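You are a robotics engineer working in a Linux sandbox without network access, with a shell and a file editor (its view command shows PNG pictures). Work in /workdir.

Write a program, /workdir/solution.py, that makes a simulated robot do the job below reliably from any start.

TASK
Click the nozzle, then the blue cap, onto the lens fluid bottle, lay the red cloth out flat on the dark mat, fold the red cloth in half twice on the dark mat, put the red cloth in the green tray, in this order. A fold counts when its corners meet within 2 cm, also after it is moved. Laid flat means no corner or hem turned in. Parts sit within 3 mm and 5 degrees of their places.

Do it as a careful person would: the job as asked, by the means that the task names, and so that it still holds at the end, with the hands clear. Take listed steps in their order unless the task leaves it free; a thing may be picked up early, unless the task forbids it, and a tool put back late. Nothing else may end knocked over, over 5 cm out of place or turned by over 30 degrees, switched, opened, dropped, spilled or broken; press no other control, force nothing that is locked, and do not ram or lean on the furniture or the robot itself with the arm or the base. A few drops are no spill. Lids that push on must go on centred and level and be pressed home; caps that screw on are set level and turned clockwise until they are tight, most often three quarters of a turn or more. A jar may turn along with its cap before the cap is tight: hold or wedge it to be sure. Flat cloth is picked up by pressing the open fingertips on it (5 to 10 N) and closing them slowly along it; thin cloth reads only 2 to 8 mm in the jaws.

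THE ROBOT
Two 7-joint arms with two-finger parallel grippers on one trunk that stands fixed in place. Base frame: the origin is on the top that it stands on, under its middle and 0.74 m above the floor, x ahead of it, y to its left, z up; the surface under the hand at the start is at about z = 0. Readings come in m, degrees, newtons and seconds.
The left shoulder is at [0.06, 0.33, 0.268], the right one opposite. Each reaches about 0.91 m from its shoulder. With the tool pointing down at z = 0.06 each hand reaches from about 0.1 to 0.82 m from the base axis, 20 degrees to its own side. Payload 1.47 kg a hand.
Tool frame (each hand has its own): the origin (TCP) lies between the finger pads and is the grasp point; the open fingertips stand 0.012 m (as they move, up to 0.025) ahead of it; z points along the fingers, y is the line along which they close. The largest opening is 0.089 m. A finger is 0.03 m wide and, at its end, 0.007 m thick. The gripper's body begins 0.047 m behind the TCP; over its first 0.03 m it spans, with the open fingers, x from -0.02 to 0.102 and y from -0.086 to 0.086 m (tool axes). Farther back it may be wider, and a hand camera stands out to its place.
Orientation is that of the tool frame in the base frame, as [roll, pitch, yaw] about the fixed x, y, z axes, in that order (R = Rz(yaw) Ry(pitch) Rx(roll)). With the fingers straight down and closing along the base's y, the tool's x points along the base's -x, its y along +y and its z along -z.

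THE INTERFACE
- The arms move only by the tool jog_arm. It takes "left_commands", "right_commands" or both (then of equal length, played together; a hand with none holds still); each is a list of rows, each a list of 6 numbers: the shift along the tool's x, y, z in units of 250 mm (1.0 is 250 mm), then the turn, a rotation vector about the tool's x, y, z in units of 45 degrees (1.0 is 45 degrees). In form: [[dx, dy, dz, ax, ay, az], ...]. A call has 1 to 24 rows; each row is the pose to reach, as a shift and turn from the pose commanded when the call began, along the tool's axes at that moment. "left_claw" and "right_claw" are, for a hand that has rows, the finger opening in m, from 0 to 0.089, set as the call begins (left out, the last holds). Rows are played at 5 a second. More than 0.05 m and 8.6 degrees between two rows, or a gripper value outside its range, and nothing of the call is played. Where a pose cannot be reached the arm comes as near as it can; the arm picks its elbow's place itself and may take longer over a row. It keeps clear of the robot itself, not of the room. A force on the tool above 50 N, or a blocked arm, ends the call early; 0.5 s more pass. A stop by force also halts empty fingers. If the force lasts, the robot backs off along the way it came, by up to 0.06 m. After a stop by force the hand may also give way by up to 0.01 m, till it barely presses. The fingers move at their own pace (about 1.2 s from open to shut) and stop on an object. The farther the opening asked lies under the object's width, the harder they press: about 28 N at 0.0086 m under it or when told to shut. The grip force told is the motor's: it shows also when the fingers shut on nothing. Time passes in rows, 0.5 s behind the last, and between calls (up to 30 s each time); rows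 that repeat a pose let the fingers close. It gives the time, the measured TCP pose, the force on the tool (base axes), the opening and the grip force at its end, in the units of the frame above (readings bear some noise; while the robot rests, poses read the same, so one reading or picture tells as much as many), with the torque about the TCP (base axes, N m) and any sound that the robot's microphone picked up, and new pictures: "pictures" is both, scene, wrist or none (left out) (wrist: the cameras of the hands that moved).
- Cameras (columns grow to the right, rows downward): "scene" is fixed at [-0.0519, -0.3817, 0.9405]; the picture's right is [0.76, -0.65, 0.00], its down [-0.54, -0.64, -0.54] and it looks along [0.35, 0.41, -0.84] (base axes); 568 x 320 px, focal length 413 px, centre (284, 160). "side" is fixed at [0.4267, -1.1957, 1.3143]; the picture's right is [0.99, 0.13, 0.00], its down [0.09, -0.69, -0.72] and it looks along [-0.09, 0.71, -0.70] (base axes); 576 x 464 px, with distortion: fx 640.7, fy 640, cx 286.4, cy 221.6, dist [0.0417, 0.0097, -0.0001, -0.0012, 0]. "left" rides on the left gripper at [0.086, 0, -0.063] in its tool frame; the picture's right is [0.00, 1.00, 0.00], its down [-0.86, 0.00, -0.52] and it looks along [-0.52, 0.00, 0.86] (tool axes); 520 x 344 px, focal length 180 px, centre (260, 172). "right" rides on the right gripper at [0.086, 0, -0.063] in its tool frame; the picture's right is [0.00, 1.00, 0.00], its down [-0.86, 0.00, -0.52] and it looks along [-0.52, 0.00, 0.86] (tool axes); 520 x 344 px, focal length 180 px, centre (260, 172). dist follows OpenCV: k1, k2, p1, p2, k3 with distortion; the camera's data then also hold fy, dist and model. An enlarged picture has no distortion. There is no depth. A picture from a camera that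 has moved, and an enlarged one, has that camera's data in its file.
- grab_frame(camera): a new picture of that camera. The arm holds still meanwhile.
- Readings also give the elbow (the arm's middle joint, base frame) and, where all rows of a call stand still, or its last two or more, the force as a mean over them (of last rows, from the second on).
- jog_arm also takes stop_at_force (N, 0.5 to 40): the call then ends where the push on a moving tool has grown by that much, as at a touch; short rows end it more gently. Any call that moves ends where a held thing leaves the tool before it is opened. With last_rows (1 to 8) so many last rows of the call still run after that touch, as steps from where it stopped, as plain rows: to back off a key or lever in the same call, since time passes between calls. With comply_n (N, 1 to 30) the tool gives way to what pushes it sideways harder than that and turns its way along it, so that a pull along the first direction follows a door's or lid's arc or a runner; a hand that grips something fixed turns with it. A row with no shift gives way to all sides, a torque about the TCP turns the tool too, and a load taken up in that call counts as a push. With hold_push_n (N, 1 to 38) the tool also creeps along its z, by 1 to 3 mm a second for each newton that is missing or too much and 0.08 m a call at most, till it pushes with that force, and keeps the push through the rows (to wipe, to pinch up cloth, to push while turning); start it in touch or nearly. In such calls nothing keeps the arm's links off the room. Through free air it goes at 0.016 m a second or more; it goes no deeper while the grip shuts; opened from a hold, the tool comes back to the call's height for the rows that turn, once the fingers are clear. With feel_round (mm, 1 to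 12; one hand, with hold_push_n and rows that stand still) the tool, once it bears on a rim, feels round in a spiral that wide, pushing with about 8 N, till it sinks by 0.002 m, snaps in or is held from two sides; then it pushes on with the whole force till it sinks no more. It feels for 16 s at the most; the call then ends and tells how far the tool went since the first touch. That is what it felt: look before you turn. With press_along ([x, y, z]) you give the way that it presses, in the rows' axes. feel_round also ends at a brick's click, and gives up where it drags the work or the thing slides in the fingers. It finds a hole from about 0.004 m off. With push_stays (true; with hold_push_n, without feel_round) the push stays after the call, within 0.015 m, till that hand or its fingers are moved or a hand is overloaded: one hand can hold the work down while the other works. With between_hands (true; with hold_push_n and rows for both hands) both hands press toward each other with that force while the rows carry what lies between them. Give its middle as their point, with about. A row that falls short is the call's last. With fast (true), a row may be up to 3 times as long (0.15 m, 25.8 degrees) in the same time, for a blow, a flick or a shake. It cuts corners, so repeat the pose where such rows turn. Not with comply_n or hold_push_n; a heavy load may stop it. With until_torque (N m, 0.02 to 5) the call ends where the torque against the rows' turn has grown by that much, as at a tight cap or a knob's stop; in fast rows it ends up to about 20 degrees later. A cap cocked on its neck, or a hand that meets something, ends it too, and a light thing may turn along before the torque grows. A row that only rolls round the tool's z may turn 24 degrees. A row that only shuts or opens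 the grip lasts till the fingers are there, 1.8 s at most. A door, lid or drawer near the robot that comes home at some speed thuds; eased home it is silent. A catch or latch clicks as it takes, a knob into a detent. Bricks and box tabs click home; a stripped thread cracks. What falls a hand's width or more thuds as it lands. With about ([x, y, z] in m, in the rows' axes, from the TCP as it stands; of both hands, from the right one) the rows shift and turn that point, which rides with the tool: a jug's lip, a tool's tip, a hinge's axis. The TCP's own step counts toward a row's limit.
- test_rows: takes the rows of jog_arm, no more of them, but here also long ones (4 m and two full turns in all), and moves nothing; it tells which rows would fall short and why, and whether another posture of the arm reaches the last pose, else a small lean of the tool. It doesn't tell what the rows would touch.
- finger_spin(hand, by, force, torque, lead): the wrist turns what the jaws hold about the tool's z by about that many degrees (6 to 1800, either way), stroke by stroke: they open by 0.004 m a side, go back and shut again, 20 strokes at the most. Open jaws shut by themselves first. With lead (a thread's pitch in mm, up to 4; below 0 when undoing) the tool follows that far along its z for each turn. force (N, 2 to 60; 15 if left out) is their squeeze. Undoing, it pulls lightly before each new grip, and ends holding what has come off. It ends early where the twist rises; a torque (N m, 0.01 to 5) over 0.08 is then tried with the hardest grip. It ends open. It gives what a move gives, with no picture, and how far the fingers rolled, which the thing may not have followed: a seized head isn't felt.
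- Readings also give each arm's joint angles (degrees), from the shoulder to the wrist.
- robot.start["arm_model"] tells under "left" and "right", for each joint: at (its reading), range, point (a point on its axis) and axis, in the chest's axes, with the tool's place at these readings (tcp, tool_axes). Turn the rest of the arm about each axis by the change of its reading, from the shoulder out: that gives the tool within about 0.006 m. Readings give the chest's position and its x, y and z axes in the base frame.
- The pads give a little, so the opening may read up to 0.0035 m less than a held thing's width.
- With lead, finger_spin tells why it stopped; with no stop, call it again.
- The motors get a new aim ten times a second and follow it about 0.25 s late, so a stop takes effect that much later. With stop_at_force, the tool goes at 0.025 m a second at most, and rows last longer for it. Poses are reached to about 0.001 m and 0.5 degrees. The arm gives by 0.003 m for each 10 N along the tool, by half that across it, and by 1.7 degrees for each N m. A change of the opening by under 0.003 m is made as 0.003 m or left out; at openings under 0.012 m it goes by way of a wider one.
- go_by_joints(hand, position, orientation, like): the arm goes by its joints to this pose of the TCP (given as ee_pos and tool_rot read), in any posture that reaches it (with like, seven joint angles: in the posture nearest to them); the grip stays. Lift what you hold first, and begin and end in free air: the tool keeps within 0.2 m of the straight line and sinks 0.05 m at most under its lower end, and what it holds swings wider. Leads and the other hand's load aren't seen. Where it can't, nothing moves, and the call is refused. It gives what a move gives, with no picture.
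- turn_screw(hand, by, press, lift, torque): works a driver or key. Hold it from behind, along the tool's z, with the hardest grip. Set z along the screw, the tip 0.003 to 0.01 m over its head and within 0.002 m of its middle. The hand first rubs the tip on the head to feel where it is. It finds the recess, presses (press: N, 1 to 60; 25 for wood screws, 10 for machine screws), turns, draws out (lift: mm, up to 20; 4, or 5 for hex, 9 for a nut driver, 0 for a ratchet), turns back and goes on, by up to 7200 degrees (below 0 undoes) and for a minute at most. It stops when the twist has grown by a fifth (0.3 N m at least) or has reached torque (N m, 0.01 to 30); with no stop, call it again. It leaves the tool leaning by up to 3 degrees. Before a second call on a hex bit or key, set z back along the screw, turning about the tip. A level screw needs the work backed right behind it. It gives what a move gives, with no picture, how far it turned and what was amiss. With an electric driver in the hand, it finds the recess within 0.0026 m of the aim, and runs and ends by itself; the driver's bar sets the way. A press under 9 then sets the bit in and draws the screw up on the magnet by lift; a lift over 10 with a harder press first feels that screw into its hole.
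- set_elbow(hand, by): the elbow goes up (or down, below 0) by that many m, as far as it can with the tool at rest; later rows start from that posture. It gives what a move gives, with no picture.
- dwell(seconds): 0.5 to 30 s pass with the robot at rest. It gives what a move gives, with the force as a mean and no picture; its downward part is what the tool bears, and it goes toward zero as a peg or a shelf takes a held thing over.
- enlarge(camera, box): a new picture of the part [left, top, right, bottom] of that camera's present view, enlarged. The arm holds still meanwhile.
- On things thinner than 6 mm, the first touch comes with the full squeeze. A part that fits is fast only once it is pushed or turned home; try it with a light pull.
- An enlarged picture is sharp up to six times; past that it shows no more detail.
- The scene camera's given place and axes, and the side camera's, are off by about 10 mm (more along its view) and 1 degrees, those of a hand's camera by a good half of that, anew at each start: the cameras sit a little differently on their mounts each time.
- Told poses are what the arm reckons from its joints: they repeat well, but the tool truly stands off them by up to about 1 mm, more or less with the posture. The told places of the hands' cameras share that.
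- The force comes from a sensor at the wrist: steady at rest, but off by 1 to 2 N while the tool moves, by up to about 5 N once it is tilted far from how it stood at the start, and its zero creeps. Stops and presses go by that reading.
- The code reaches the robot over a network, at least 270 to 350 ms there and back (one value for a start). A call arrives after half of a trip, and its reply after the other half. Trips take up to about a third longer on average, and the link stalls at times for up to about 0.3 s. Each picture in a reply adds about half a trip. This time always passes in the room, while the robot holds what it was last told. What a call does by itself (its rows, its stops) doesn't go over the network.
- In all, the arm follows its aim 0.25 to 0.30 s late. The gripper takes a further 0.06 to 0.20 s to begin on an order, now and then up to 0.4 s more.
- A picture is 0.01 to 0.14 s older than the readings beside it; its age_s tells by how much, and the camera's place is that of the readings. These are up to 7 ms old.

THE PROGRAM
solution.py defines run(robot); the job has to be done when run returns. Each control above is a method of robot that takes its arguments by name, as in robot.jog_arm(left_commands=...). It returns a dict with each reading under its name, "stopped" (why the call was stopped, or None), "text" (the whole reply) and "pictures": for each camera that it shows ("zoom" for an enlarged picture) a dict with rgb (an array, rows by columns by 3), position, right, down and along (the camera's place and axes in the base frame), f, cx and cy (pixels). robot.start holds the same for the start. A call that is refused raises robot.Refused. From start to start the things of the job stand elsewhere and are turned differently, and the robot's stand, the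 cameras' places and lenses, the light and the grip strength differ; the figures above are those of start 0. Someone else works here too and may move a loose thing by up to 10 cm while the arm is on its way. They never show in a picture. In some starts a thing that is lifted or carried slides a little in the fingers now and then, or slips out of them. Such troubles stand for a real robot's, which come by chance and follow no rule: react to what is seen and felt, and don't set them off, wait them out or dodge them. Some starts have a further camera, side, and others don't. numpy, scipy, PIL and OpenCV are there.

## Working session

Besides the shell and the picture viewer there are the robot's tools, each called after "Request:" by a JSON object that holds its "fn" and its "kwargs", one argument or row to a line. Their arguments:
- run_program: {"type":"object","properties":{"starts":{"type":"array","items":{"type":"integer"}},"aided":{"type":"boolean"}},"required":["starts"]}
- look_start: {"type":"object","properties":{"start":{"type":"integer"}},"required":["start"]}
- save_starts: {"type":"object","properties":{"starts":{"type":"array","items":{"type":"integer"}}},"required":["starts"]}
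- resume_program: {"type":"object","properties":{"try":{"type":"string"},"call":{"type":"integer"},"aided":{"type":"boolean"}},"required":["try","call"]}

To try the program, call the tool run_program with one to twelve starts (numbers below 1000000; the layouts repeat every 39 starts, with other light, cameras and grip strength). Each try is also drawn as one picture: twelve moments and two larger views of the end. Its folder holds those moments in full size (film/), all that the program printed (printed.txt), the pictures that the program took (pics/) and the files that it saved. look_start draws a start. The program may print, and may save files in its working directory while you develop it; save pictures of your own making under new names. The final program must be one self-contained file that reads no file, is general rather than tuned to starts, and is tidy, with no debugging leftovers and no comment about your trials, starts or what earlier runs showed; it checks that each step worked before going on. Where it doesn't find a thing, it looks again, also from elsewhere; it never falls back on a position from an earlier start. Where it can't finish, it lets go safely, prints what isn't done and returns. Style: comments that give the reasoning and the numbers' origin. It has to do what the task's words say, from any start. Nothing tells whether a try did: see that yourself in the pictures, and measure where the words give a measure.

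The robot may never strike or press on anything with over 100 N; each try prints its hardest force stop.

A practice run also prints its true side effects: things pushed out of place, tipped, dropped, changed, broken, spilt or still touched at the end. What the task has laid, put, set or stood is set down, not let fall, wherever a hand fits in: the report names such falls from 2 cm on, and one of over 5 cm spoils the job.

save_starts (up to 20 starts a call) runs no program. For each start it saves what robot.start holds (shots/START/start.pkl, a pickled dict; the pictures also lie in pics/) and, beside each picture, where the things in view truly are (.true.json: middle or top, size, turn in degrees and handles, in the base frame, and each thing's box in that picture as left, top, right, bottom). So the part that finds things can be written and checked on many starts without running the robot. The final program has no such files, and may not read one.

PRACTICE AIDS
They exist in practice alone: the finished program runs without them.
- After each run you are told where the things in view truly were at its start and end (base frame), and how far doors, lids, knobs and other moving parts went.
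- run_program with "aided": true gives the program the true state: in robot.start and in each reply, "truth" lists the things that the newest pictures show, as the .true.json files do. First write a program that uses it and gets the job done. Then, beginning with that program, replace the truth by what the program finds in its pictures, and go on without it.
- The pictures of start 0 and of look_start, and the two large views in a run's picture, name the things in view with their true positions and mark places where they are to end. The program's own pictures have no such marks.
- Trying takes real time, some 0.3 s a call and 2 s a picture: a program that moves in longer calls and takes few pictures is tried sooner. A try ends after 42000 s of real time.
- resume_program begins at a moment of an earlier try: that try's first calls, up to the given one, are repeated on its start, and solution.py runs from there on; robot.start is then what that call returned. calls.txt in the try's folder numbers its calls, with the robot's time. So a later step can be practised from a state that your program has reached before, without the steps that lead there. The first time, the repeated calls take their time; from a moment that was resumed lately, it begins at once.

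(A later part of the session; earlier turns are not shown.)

```bash
cd /workdir && ls && cat build.sh && wc -l dev/*.py solution.py && cat dev/r22.py dev/hooks.py dev/aid2.py dev/devtools.py
```

```text
__pycache__
build.sh
dev
pics
queue.txt
runs
shots
solution.py
start0
tools
views
#!/bin/sh
cd /workdir; f=""; for p in "$@"; do f="$f dev/$p.py"; done; cat $f > solution.py; python3 -m py_compile solution.py
    37 dev/aid.py
    13 dev/aid2.py
    33 dev/aid3.py
   347 dev/assemble.py
   344 dev/assemble_v4.py
   147 dev/bench.py
   126 dev/bench_v4.py
   207 dev/cloth.py
   176 dev/cloth_v2.py
   184 dev/cloth_v3.py
   179 dev/cloth_v4.py
   208 dev/cloth_v5.py
   213 dev/cloth_v6.py
   152 dev/clothsee.py
    40 dev/devtools.py
    23 dev/e1.py
    24 dev/e2.py
    24 dev/e3.py
    18 dev/e4.py
   388 dev/flatten.py
   284 dev/flatten_v2.py
   302 dev/flatten_v4.py
   319 dev/flatten_v5.py
   363 dev/flatten_v6.py
   370 dev/flatten_v7.py
   281 dev/fold.py
    86 dev/fold2x.py
   173 dev/fold_v2.py
   193 dev/fold_v3.py
   247 dev/fold_v4.py
   256 dev/fold_v5.py
   251 dev/fold_v6.py
   247 dev/fold_v7.py
   265 dev/fold_v8.py
   248 dev/fold_v9.py
    55 dev/hooks.py
    92 dev/lib0.py
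    60 dev/main.py
   233 dev/motion.py
   215 dev/motion_v4.py
   410 dev/old_cloth.py
    34 dev/r10.py
    17 dev/r11.py
    46 dev/r12.py
     9 dev/r13.py
    26 dev/r14.py
    57 dev/r15.py
    48 dev/r16.py
    34 dev/r17.py
    37 dev/r18.py
    42 dev/r19.py
    52 dev/r20.py
    78 dev/r21.py
     2 dev/r22.py
     3 dev/r6.py
     9 dev/r7.py
    27 dev/r8.py
    43 dev/r9.py
    21 dev/res.py
    77 dev/space.py
    75 dev/space_v4.py
   137 dev/things.py
   226 dev/vision.py
    37 dev/x1.py
    18 dev/x2.py
    34 dev/x3.py
    56 dev/x4.py
   133 dev/x5.py
   110 dev/x6.py
    69 dev/x7.py
    34 dev/xbase.py
  2365 solution.py
 11789 total
BARE=((0,0,0.0035),(0.013,0.013,0.004),(0.04,0.013,0.004),(0.04,0.021,0.005))
AGAIN_UNTIL=800; UNTIL=960
# dev hooks (work with and without truth)
class Var:
    def __init__(s): s.rng=np.random.default_rng(0); s.now={}; s.k={}
    def pick(s,name,opts):
        v=opts[int(s.rng.integers(len(opts)))]; s.now[name]=v; LOG('PICK',name,v); return v
    def turn(s,name,opts):
        k=s.k[name]=s.k.get(name,s.seed)+1; s.now[name]=opts[k%len(opts)]; LOG('PICK',name,s.now[name]); OUT.append('<%s>'%'ABCDEFGH'[k%len(opts)]); return s.now[name]
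V=Var(); DATA=[]; COUNT=[0]; OUT=[]; ORDER=[None,0,None]; PEEK=[0]; LASTFLAT=[0]
def spread_of(C): return max(dist(a,b) for a in C for b in C)
def aided(b): return 'red cloth' in b.robot.truth
def skip_assembly(b):
    V.seed=SEEDS.get(variant(b.robot),variant(b.robot)); V.rng=np.random.default_rng(variant(b.robot)); LOG('VARIANT',variant(b.robot))
    if ASSEMBLE or not aided(b): return False
    b.room.things['bottle']=np.array(b.robot.truth['lens fluid bottle']['centre'][:2]); return True
def again(b): return aided(b) and b.reading['time']<AGAIN_UNTIL
def finish(b): pickle.dump(DATA,open('data.pkl','wb')); print(*OUT,'t%.0f'%b.reading['time'])
def result(w,sh,tag):
    if tag=='flat': OUT.append('| flat%d'%(COUNT[0]-LASTFLAT[0])); LOG('STAGE flat'); return
    LASTFLAT[0]=COUNT[0]; ok=sh.is_strip() if tag=='strip' else sh.is_doubled() if tag=='bared' else sh.is_packet(); sp=-1
    if aided(w.bench): D=sorted(dist(sh.C[i],sh.C[j]) for i in range(4) for j in range(i)); sp=1000*(D[1] if tag in('strip','bared') else D[-1])
    LOG('STAGE',tag,'spread %.0f'%sp,ok,'box',(sh.box*1000).round(1),'miss %.1f'%(1000*sh.missing.max())); OUT.append('%s%.0f%s'%(tag[0].upper(),sp,'' if ok else '!'))
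def label(w,sh,pic,hand,tag):
    b=w.bench; COUNT[0]+=1; t=b.robot.truth.get('red cloth') or dict(own_corners=np.zeros((4,3)),lies_open=0,top_z=0); C=np.array(t['own_corners'])
    for tip in sh.tips:
        d=np.linalg.norm(C[:,:2]-tip.xy,axis=1); tip.k=int(np.argmin(d)) if d.min()<0.011 else None
    LOG('LOOK',COUNT[0],tag,'call',b.robot.n,'t',b.reading['time'],'area %.3f'%(sh.area/SIDE**2),'open',t['lies_open'],'top',t['top_z'],'sides',(sh.sides*1000).round(),'miss',(sh.missing*1000).round(),'d',[round(dist(C[i],C[j])*1000) for i,j in ((0,1),(1,2),(2,3),(3,0),(0,2),(1,3))],[(tp.k,round(tp.angle)) for tp in sh.tips],'hems',(sh.hems*1000).round())
    DATA.append(dict(tag=tag,n=COUNT[0],pic=pic.data,mount=b.mounts[hand],truth=t,mid=sh.middle))
    im=np.ascontiguousarray(np.clip(sh.plan.rgb,0,255).astype(np.uint8)[::-1,:,::-1]); w=V; w.im=im; w.plan=sh.plan; w.name=f'v_{COUNT[0]:02d}{tag}.jpg'; sh.C=C
    for q in C: x,y=sh.plan.cell(q[:2]).astype(int); cv2.circle(im,(x,len(im)-1-y),3,(0,255,255),-1)
    cv2.putText(im,'%.2f'%(t['lies_open'] or sh.area/.296**2),(420,40),0,1.1,(255,255,255),2); cv2.imwrite(w.name,im)
    if tag=='flat' and b.reading['time']>UNTIL: raise Failed('time')
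def mark(w,pts,note=''):
    w=V
    for p in pts: x,y=w.plan.cell(p).astype(int); cv2.circle(w.im,(x,len(w.im)-1-y),8,(255,255,0),2)
    cv2.putText(w.im,note,(10,505),0,1.1,(255,255,255),2); cv2.imwrite(w.name,w.im)
def sort_corners(w,sh,poses):
    if not aided(w.bench): return
    u=heading(bearing(poses)); e=-left_of(u); C=sh.C[:,:2]-midpoint(poses)
    if width(poses)>0.2: ORDER[0]=ORDER[2]=sorted(range(4),key=lambda k:(C[k]@u<0,C[k]@e<0)); ORDER[1]=1   # frontL backL frontR backR
    else: bottom=(ORDER[2][0],ORDER[2][2]); ORDER[0]=sorted(range(4),key=lambda k:(C[k]@e<0,(k not in bottom)==(C[k]@e>0))); ORDER[1]=2
    LOG('OFF before',ORDER[1],'e',(C[ORDER[0]]@e*1000).round().astype(int).tolist(),'u',(C[ORDER[0]]@u*1000).round().astype(int).tolist())
def offsets(w,tag,way):
    b=w.bench
    if not aided(b): return
    b.note(b.robot.grab_frame(camera='scene')); t=b.robot.truth['red cloth']; C=np.array(t['own_corners'])[ORDER[0]]; P=C[:,:2]-(b.aim['right'].xy if tag[0]=='c' else midpoint(b.aim))
    sp=spread_of(C) if ORDER[1]==2 else max(dist(C[0],C[1]),dist(C[2],C[3]))
    LOG('OFF',tag,ORDER[1],'e',(P@way*1000).round().astype(int).tolist(),'u',(P@left_of(way)*1000).round().astype(int).tolist(),'z',(C[:,2]*1000).round().astype(int).tolist(),'top',t['top_z'],'spread',round(sp*1000))
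def peek(w,tag,hand='right'):
    b=w.bench
    if not aided(b): return
    pic=b.picture(hand); pose=b.measured(hand)
    box=pose.p+np.array(list(itertools.product((0.015,),(-0.055,0.055),(-0.012,0.075))))@pose.R.T
    z=b.close_up(hand,pic,box,0); PEEK[0]+=1; cv2.imwrite(f'p_{PEEK[0]:03d}_{tag}.jpg',z.rgb[:,:,::-1])
    DATA.append(dict(tag='peek_'+tag,n=PEEK[0],pic=z.data,mount=b.mounts[hand],truth=b.robot.truth['red cloth'],pose=(pose.p,pose.R)))
SEEDS={}; ASSEMBLE=False; AGAIN_UNTIL=0; UNTIL=1e9
ORDER=[None]
def true_now(w):
    b=w.bench; b.note(b.robot.grab_frame(camera='scene')); return b.robot.truth['red cloth']
def sort_corners(w,sh,poses):
    u=heading(bearing(poses)); e=-left_of(u); C=sh.C[:,:2]-midpoint(poses)
    if np.ptp(C@u)>0.2: ORDER[0]=sorted(range(4),key=lambda k:(C[k]@u<0,C[k]@e<0)); ORDER[1:]=[1]   # frontL backL frontR backR
    else:
        bottom=(ORDER[0][0],ORDER[0][2]); ORDER[0]=sorted(range(4),key=lambda k:(C[k]@e<0,(k not in bottom)==(C[k]@e>0))); ORDER[1:]=[2]  # outer front, inner front, ...
    LOG('OFF before',ORDER[1],'e',(C[ORDER[0]]@e*1000).round().astype(int).tolist(),'u',(C[ORDER[0]]@u*1000).round().astype(int).tolist())
def offsets(w,tag,way):
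    t=true_now(w); C=np.array(t['own_corners'])[ORDER[0]]; b=w.bench; P=C[:,:2]-(b.aim['right'].xy if tag[0]=='c' else np.zeros(2) if tag in ('t0','t1') else midpoint(b.aim))
    sp=spread_of(C) if ORDER[1]==2 else max(dist(C[0],C[1]),dist(C[2],C[3]))
    LOG('OFF',tag,ORDER[1],'e',(P@way*1000).round().astype(int).tolist(),'u',(P@left_of(way)*1000).round().astype(int).tolist(),'z',(C[:,2]*1000).round().astype(int).tolist(),'top',t['top_z'],'spread',round(sp*1000))

# ---------------------------------------------------------------- dev only
import time, json, pickle, traceback
np.set_printoptions(precision=4, suppress=True, linewidth=200)
_LOG=open('log.txt','w'); _T0=time.time()
def LOG(*a): print(*a,file=_LOG,flush=True)
def extra(r):
    return ' / '.join(l for l in r['text'].split('\n') if not l.startswith(('time','left_','right_','chest')) and 'joints allow' not in l)
class Spy:
    """wraps robot: logs each call, keeps truth"""
    def __init__(s,robot):
        s._r=robot; s.start=robot.start; s.Refused=robot.Refused; s.truth={}; s.n=0; s._t(robot.start)
    def _t(s,r):
        for t in r.get('truth') or []: s.truth[t['name']]=t
    def __getattr__(s,name):
        f=getattr(s._r,name)
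        def g(**kw):
            r=f(**kw); s._t(r); s.n+=1
            if name in ('jog_arm','go_by_joints','dwell','set_elbow'):
                hs=[h for h in HANDS if h+'_commands' in kw or kw.get('hand')==h] or HANDS
                o={k:v for k,v in kw.items() if not k.endswith('commands') and k not in ('like','orientation','position')}
                LOG(f"  #{s.n} {name} t{r['time']} real{time.time()-_T0:.0f}",o,*[f"| {h[0]} n{len(kw.get(h+'_commands',[]))} {r[h+'_ee_pos']} F{r[h+'_contact_force']} w{r[h+'_grip_width']} g{r[h+'_grasp_force']} J{[round(j) for j in r[h+'_joint angles']]}" for h in hs],extra(r)[:260])
            return r
        return g
def truecloth(a,tag=''):
    a.note(a.robot.grab_frame(camera='scene')) if 'red cloth' not in a.robot.truth or tag!='nopic' else None
    t=a.robot.truth['red cloth']; LOG(tag,'CLOTH',t['own_corners'],'open',t['lies_open'],'top',t['top_z']); return np.array(t['own_corners'])
def project(pic,P):
    d=np.asarray(P,float)-pic['position']; z=d@pic['along']
    return np.stack([pic['cx']+pic['f']*(d@pic['right'])/z, pic['cy']+pic['f']*(d@pic['down'])/z],-1)
def snap(a,cam,P=None,zoom=1,name=None):
    pic=a.note(a.robot.grab_frame(camera=cam))['pictures'][cam]
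    if P is not None:
        u,v=project(pic,P); H,W=pic['rgb'].shape[:2]; w,h=W/zoom,H/zoom
        l=np.clip(u-w/2,0,W-w); t=np.clip(v-h/2,0,H-h)
        pic=a.robot.enlarge(camera=cam,box=[int(l),int(t),int(l+w),int(t+h)])['pictures']['zoom']
    if name: cv2.imwrite(f'v_{name}.png',pic['rgb'][:,:,::-1])
    return pic
def variant(robot):
    return int(abs(robot.start['right_ee_pos'][0]*1e4+robot.start['left_ee_pos'][1]*1e4))
```

```bash
cd /workdir && cat dev/fold.py dev/main.py
```

```text
class Folder(ClothWork):
    """Folds the flat cloth twice and takes it to the tray.

    Each fold pinches the middle line at both ends and lifts it: the halves then hang face to face,
    corner on corner, and are drawn down onto the mat together.
    """

    def __init__(self, bench):
        super().__init__(bench)
        self.folded = []    # the ends of the closed edge, while the cloth lies as a strip

    def fold_path(self, poses, ridge, end, thickness, tilt):
        """Two-hand poses that lift a pinched ridge, turn it to an azimuth and lay it down at `end`.

        Where the layers bend out of the jaws, the upper ones take the shorter way and so stick out
        behind. The fingers are therefore tipped back at the end, which lessens that bend.
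        """
        way, turn, middle = heading(ridge - 90), wrap(ridge - bearing(poses)), midpoint(poses)
        hang = [carried(poses, middle + (end - way * 0.235 - middle) * t, 0.20, turn * t) for t in np.linspace(0, 1, 4)]
        # The fingertips' distance before the ridge's last place, their height and their share of the tilt.
        lay = ((0.235, 0.165, 0), (0.225, 0.135, 0), (0.16, 0.115, 0), (0.065, thickness + 0.03, 1), (0.022, thickness + 0.003, 1))
        lay = [{hand: tipped(pose, -way * tilt * share, height) for hand, pose in carried(poses, end - way * before, 0, turn).items()}
               for before, height, share in lay]
        # Going on a little with the jaws ajar, the rear finger brushes the ridge down.
        return hang, lay, {hand: pose.but(xy=pose.xy + way * 0.033, z=pose.z + 0.004) for hand, pose in lay[-1].items()}

    def lay_fold(self, poses, ridge, end, thickness, tilt):
        bench, way = self.bench, heading(ridge - 90)
        hang, lay, brush = self.fold_path(poses, ridge, end, thickness, tilt)
        self.carry(hang + lay[:1], speed=0.1, turn=25, rest=3)
        offsets(self, "hung", way)  #DEV
        self.carry(lay[1:], speed=0.12, turn=30, rest=1)
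        offsets(self, "laid", way)  #DEV
        bench.stay(HANDS, 2, claw=0.022)
        bench.move(by_hand([brush, carried(brush, midpoint(brush), 0.09)]), speed=0.08)
        bench.move(above(carried(hang[-1], midpoint(brush) - way * 0.04, CLEAR)))
        offsets(self, "released", way)  #DEV
        self.room.things["cloth"] = end - way * SIDE / 4
        return way

    def strip_places(self):
        """Ridge azimuths and places for the first fold that keep the strip on the mat and free, best first."""
        mat, places = self.room.mat, []
        # The strip is left aslant, so that for the second fold the hands stand side by side.
        for ridge in (105, 115, 125, 133):
            for middle in mat.middle + np.mgrid[-0.04:0.09:0.02, -0.09:0.08:0.02].reshape(2, -1).T:
                strip = Rectangle(middle, ridge, (SIDE, SIDE / 2))
                rim = np.linspace(strip.corners(), np.roll(strip.corners(), 1, axis=0), 6)
                if mat.outside(rim).max() < -0.015 and self.room.tray.outside(rim).min() > 0.025 \
                        and strip.outside(self.room.things["bottle"]) > 0.06:
                    places.append((dist(middle, (0.41, 0.14)) + abs(ridge - 125) / 300, ridge, middle))
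        return [(ridge, middle + heading(ridge - 90) * SIDE / 4) for _, ridge, middle in sorted(places, key=lambda p: p[0])]

    def plan_strip(self, shape, tilt):
        """Grips, ridge azimuth and place for the first fold, or None."""
        grips = []
        for side in range(4):
            start, end = shape.lane(side, 0.5)
            across = unit(end - start)
            first, last = shape.span(start, end)
            ends = [start + across * run for run in (last - 0.015, first + 0.015)]
            for flips in ((0, 180), (180, 180), (0, 0), (180, 0)):
                poses = {hand: astride(hand, xy, azimuth(across) + flip) for hand, xy, flip in zip(HANDS, ends, flips)}
                if abs(wrap(azimuth(across) - 115)) < 70 and self.grip_room(poses) > 0.002:
                    grips.append(poses)
        for ridge, end in self.strip_places():
            for poses in sorted(grips, key=lambda poses: abs(wrap(bearing(poses) - ridge))):
                hang, lay, brush = self.fold_path(poses, ridge, end, 0.006, tilt)
                if all(self.path_room([step]) > 0.001 for step in (brush, lay[0], lay[2], hang[0])):
                    return poses, ridge, end
        return None

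    def fold_once(self, shape):
        """Fold the flat cloth to a strip; returns the direction of its closed edge, or None."""
        for tilt in (35, 20, 0):
            plan = self.plan_strip(shape, tilt)
            if plan is not None:
                break
        else:
            return None
        poses, ridge, end = plan
        LOG("FOLD1", ridge, end, round(bearing(poses)), "tilt", tilt); sort_corners(self, shape, poses)  #DEV
        mark(self, [p.xy for p in poses.values()], "fold1")  #DEV
        self.hover(poses)
        self.set_on(poses, RIDGE)
        self.raise_ridge(poses, 7, 3)
        self.shut(HANDS)
        if not self.ridges():
            return None
        self.carry([carried(poses, midpoint(poses), 0.10)], speed=0.1, rest=1)
        offsets(self, "tent", heading(bearing(poses) - 90))  #DEV
        return self.lay_fold(carried(poses, midpoint(poses), 0.10, wider=0.003), ridge, end, 0.006, tilt)

    def raise_ridge(self, poses, push, steps):
        """Hands that stand on the cloth press and close on it. One that gets nothing tries again, more firmly."""
        bench = self.bench
        for more in (0, 5, 10):
            if more:
                bench.shift(poses, up=0.015)
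                self.set_on(poses, RIDGE + 0.002)
            bench.stay(poses, 3, hold_push_n=push + more)
            self.draw_in(poses, push + more, steps)
            bench.stay(poses, claw=0.0)
            LOG("RAISE", more, [(h, bench.opening(h)) for h in poses])  #DEV
            poses = {hand: pose for hand, pose in poses.items() if hand not in self.holding(poses)}
            if not poses:
                break

    def ridges(self):
        """Whether both hands hold a ridge, with no cloth wedged flat across their jaws; if not, they let go."""
        if all(0.0008 <= self.bench.opening(hand) < 0.006 for hand in HANDS):
            return True
        self.unpinch(HANDS, over=0.006, opening=0.045)
        return False

    def plan_packet(self, poses, tilt):
        """Ridge azimuth and place for the second fold, so that the packet faces a free way to the tray."""
        mat, tray, options = self.room.mat, self.room.tray, []
        for ridge in range(-10, 50, 5):
            way = heading(ridge - 90)
            for middle in mat.middle + np.mgrid[-0.10:0.14:0.03, -0.15:0.12:0.03].reshape(2, -1).T:
                packet = Rectangle(middle, ridge, (SIDE / 2, SIDE / 2))
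                end, course = middle + way * SIDE / 4, azimuth(tray.middle - middle)
                route = np.linspace(middle - way * 0.12, tray.middle, 12)
                if mat.outside(packet.corners()).max() > -0.015 or tray.outside(end) < 0.09 or mat.outside(route[0]) > 0:
                    continue
                near = np.linalg.norm(route - self.room.things["bottle"], axis=1).min()
                cost = abs(wrap(course - azimuth(way))) + 0.5 * abs(wrap(course - tray.yaw, 90)) \
                    + 40 * dist(middle, tray.middle) + 2000 * max(0, 0.14 - near) + 1.3 * max(0, 25 - ridge)
                options.append((cost, ridge, end))
        for cost, ridge, end in sorted(options, key=lambda option: option[0]):
            hang, lay, brush = self.fold_path(poses, ridge, end, 0.012, tilt)
            if all(self.path_room([step]) > 0.002 for step in [brush] + lay[::-1] + hang):
                LOG("PACKET cost %.0f" % cost, ridge, end, "turn %.0f" % wrap(azimuth(tray.middle - end) - ridge + 90), "tilt", tilt)  #DEV
                return ridge, end, 0.012, tilt
        return None

    def strip_line(self, shape, closed, share=0.5):
        """The middles of the strip's open and closed edge."""
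        start, end = shape.lane(self.closed_side(shape, closed), share)
        return [start + unit(end - start) * run for run in shape.span(start, end)]

    def strip_grips(self, shape, closed, overlap):
        """(room, grips) across the strip's middle: the left hand at its closed edge, the right at its open one."""
        hem, edge = self.strip_line(shape, closed)
        across, options = unit(edge - hem), []
        for lean, flip in np.ndindex(6, 2):
            # The hands stand only 0.14 m apart, so the left one leans away.
            poses = {"left": astride("left", edge - across * 0.015, azimuth(across), -across * (2 + 4 * lean)),
                     "right": astride("right", hem + across * (overlap - 0.015), azimuth(across) + 180 * flip)}
            room = self.grip_room(poses)
            options.append((min(room, 0.008) - lean / 1000 + flip / 2000, room, poses))
        return max(options, key=lambda option: option[0])[1:]

    def bare_hem(self, shape, closed):
        """Pinch the upper layer alone and draw it back from the open edge, so that the lower hem lies bare."""
        hem, edge = self.strip_line(shape, closed)
        across = unit(edge - hem)
        inset, back = V.now["bare"][:2]
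        pose = max((astride("right", hem + across * inset, azimuth(across) + flip) for flip in (180, 0)),
                   key=lambda pose: min(self.grip_room({"right": pose}), 0.005))
        mark(self, [pose.xy], "bare")  #DEV
        self.hover({"right": pose})
        self.nip({"right": pose}, RIDGE, 6, 0)
        self.bench.shift(["right"], across * back, speed=0.04, rest=1)
        peek(self, "back")  #DEV
        self.unpinch(["right"], over=0.006, opening=RIDGE + 0.002)

    def fold_again(self, shape, closed):
        """Fold the strip to a packet; returns the direction of the new closed edge, or None."""
        room, poses = self.strip_grips(shape, closed, V.now["bare"][2])
        plan = next(filter(None, (self.plan_packet(poses, tilt) for tilt in (40, 25, 15, 0))), None)
        LOG("FOLD2", "room %.3f" % room, "lean", [p.lean.round() for p in poses.values()], "ridge %.0f" % bearing(poses)); sort_corners(self, shape, poses)  #DEV
        if room < -0.003 or plan is None:
            return None
        mark(self, [p.xy for p in poses.values()], "fold2")  #DEV
        self.hover(poses)
        self.set_on(poses, RIDGE)
        peek(self, "set")  #DEV
        self.raise_ridge(poses, 7, 3)
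        offsets(self, "drawn", heading(bearing(poses) - 90))  #DEV
        self.shut(HANDS)
        if not self.ridges():
            return None
        self.carry([carried(poses, midpoint(poses), 0.085)], speed=0.08, rest=1)
        offsets(self, "tent", heading(bearing(poses) - 90)); peek(self, "tent")  #DEV
        return self.lay_fold(poses, *plan)

    def fold_twice(self, shape):
        """Fold the flat cloth to a neat packet; returns its shape and the direction of its closed edge, or None."""
        self.folded = []
        closed = self.fold_once(shape)
        if closed is None:
            return None
        V.turn("bare", BARE)  #DEV
        for count in range(4):
            shape = self.view(tag="strip")
            side = self.closed_side(shape, closed)
            self.folded = list(np.roll(shape.corners, -side, axis=0)[:2])
            result(self, shape, "strip" if count == 0 else "bared")  #DEV
            if not (shape.is_doubled() if count else shape.is_strip()):
                return None
            if count == 0 and V.now["bare"][1]:
                sort_corners(self, shape, self.strip_grips(shape, closed, 0.004)[1])  #DEV
                self.bare_hem(shape, closed)
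                continue
            front = self.fold_again(shape, closed)
            if front is not None:
                shape, self.folded = self.view(tag="packet"), []
                result(self, shape, "packet")  #DEV
                return (shape, front) if shape.is_packet() else None
        return None

    @staticmethod
    def closed_side(shape, front):
        return max(range(4), key=lambda side: unit(np.diff(shape.lane(side, 0.5), axis=0)[0]) @ front)

    def tray_path(self, grip, front, length, tilt):
        """Poses that draw a packet, held at its front and so long behind the grip, low over the tray's rim."""
        tray, way = self.room.tray, unit(self.room.tray.middle - grip.xy)
        turn, path = wrap(azimuth(way) - azimuth(front)), []
        for xy in np.linspace(grip.xy, tray.middle + way * (length / 2 - 0.018), 16)[1:]:
            # Lower than 0.08 m the packet snags on the rim and takes the light tray along.
            run, coming = dist(xy, grip.xy), (xy - tray.middle) @ way < 0
            z = min(0.05 + run * 0.6, np.interp(tray.outside(xy), (-0.1, -0.04), (0.05, 0.10)) if coming else 0.05)
            pose = Pose(xy, z, grip.yaw + turn * (1 - np.exp(-run / 0.1)))
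            path.append(self.room.off_wall("right", tipped(pose, -way * tilt * min(run / 0.15, 1), z - FINGERTIP)))
        return path[:-1] + [path[-1].but(z=path[-1].z - 0.005)], way

    def to_tray(self, shape, front, depth=0.02):
        """Take the packet by the middle of its closed edge and draw it into the tray; returns that way, or None."""
        bench, hand = self.bench, "right"
        back, edge = shape.lane(self.closed_side(shape, front), 0.5)
        front = unit(edge - back)
        first, last = shape.span(back, edge)
        opening, options = 0.03, []
        for turn, tilt in itertools.product((90, -90), (35, 20, 0)):
            # One finger stands off the cloth and scoops the edge up against the other, which stays where it is.
            pose = astride(hand, back + front * (last - depth + opening / 2), azimuth(front) + turn, -front * 10)
            shut = pose.but(xy=pose.xy - front * (opening - 0.0055) / 2)
            path, way = self.tray_path(shut, front, (shut.xy - back) @ front - first, tilt)
            room = min(self.room.margin({hand: step}) for step in [pose] + path)
            options.append((min(room, 0.003) + room / 100 + tilt / 20000, room, pose, shut, path, way, tilt))
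        _, room, pose, shut, path, way, tilt = max(options, key=lambda option: option[0])
        mark(self, [pose.xy], "carry"); LOG("CARRY room %.3f" % room, "tilt", tilt, "lean", path[-1].lean)  #DEV
        if room < -0.005:
            return None
        offsets(self, "c0", front)  #DEV
        self.hover({hand: pose})
        self.set_on({hand: pose}, opening, 0.018)
        bench.stay([hand], 2, hold_push_n=4)
        for share in (0.5, 1.0):
            bench.move({hand: pose.toward(shut, share).but(z=bench.aim[hand].z)},
                       rest=1, hold_push_n=4, claw=opening - share * (opening - 0.0055))
        if not self.shut([hand]):
            self.unpinch([hand])
            return None
        offsets(self, "c1", front)  #DEV
        self.carry([{hand: step} for step in path], speed=0.06, rest=1)
        offsets(self, "c2", way)  #DEV
        bench.stay([hand], 2, claw=0.022)
        clear = path[-1].but(xy=path[-1].xy + way * 0.02, z=path[-1].z + 0.002)
        bench.move({hand: [self.room.off_wall(hand, step) for step in (clear, clear.but(z=CLEAR, lean=(0, 0)))]}, speed=0.1)
        offsets(self, "c3", way)  #DEV
        self.room.things["cloth"] = path[-1].xy - way * 0.06
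        return way

    def stow(self, shape, front):
        """Put the packet in the tray. True if it lies there, still neat."""
        self.bench.find_tray()
        for depth in (0.02, 0.026, 0.032):
            way = self.to_tray(shape, front, depth)
            shape = self.view(tag="tray" if way is not None else "packet")
            if way is not None:
                result(self, shape, "tray")  #DEV
                return shape.is_packet() and self.room.tray.outside(shape.line).max() < 0.005
            if not shape.is_packet():
                break
        return False


def cloth_into_tray(bench, done):
    """Lay the cloth flat, fold it and stow it. A fold that comes out askew is opened and made anew."""
    flattener, folder, folded = Flattener(bench), Folder(bench), None
    for _ in range(10):
        del done[2:]
        shape = flattener.lay_flat(folded)
        done.append(STEPS[2])
        result(folder, shape, "flat")  #DEV
        try:
            packet = folder.fold_twice(shape)
            if packet is not None and again(bench): packet = None  #DEV
            if packet is not None:
                done.append(STEPS[3])
                if folder.stow(*packet):
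                    return done.append(STEPS[4])
        except Setback as setback:
            print("Trying again:", setback)
        folded = folder.folded
    raise Failed("the cloth's corners would not meet")


def clear_hands(bench):
    """Set down whatever a hand still holds, and take both hands up and aside."""
    for hand in HANDS:
        try:
            if 0.0006 < bench.opening(hand) < 0.03:
                bench.touch(hand, bench.aim[hand])
                bench.stay([hand], 2, claw=0.045)
            bench.rise([hand], max(CLEAR, bench.aim[hand].z))
        except bench.robot.Refused as refusal:
            print(f"The {hand} hand can't rise: {refusal}")
    for hand in HANDS:
        bench.park(hand)


STEPS = ("click the nozzle onto the bottle", "click the blue cap on", "lay the cloth out flat",
         "fold the cloth twice", "put the cloth in the tray")


def run(robot):
    robot = Spy(robot)  #DEV
    bench, done = Bench(robot), []
    try:
        bench.survey()
        assembler = Assembler(bench)
        for part, step in zip((NOZZLE, CAP), STEPS):
            if skip_assembly(bench): done.append(step); continue  #DEV
            assembler.fit(part)
            check(assembler, "DONE")  #DEV
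            done.append(step)
        # The search for the cloth begins on the right hand's side of the table.
        bench.room.things["cloth"] = bench.room.mat.middle + (-0.1, -0.45)
        cloth_into_tray(bench, done)
    except (Failed, robot.Refused) as problem:
        print(f"Stopped: {problem}. Not done: {'; '.join(STEPS[len(done):])}.")
    except Exception: LOG("EXC", traceback.format_exc()); print("BUG")  #DEV
    clear_hands(bench)
    finish(bench)  #DEV
```

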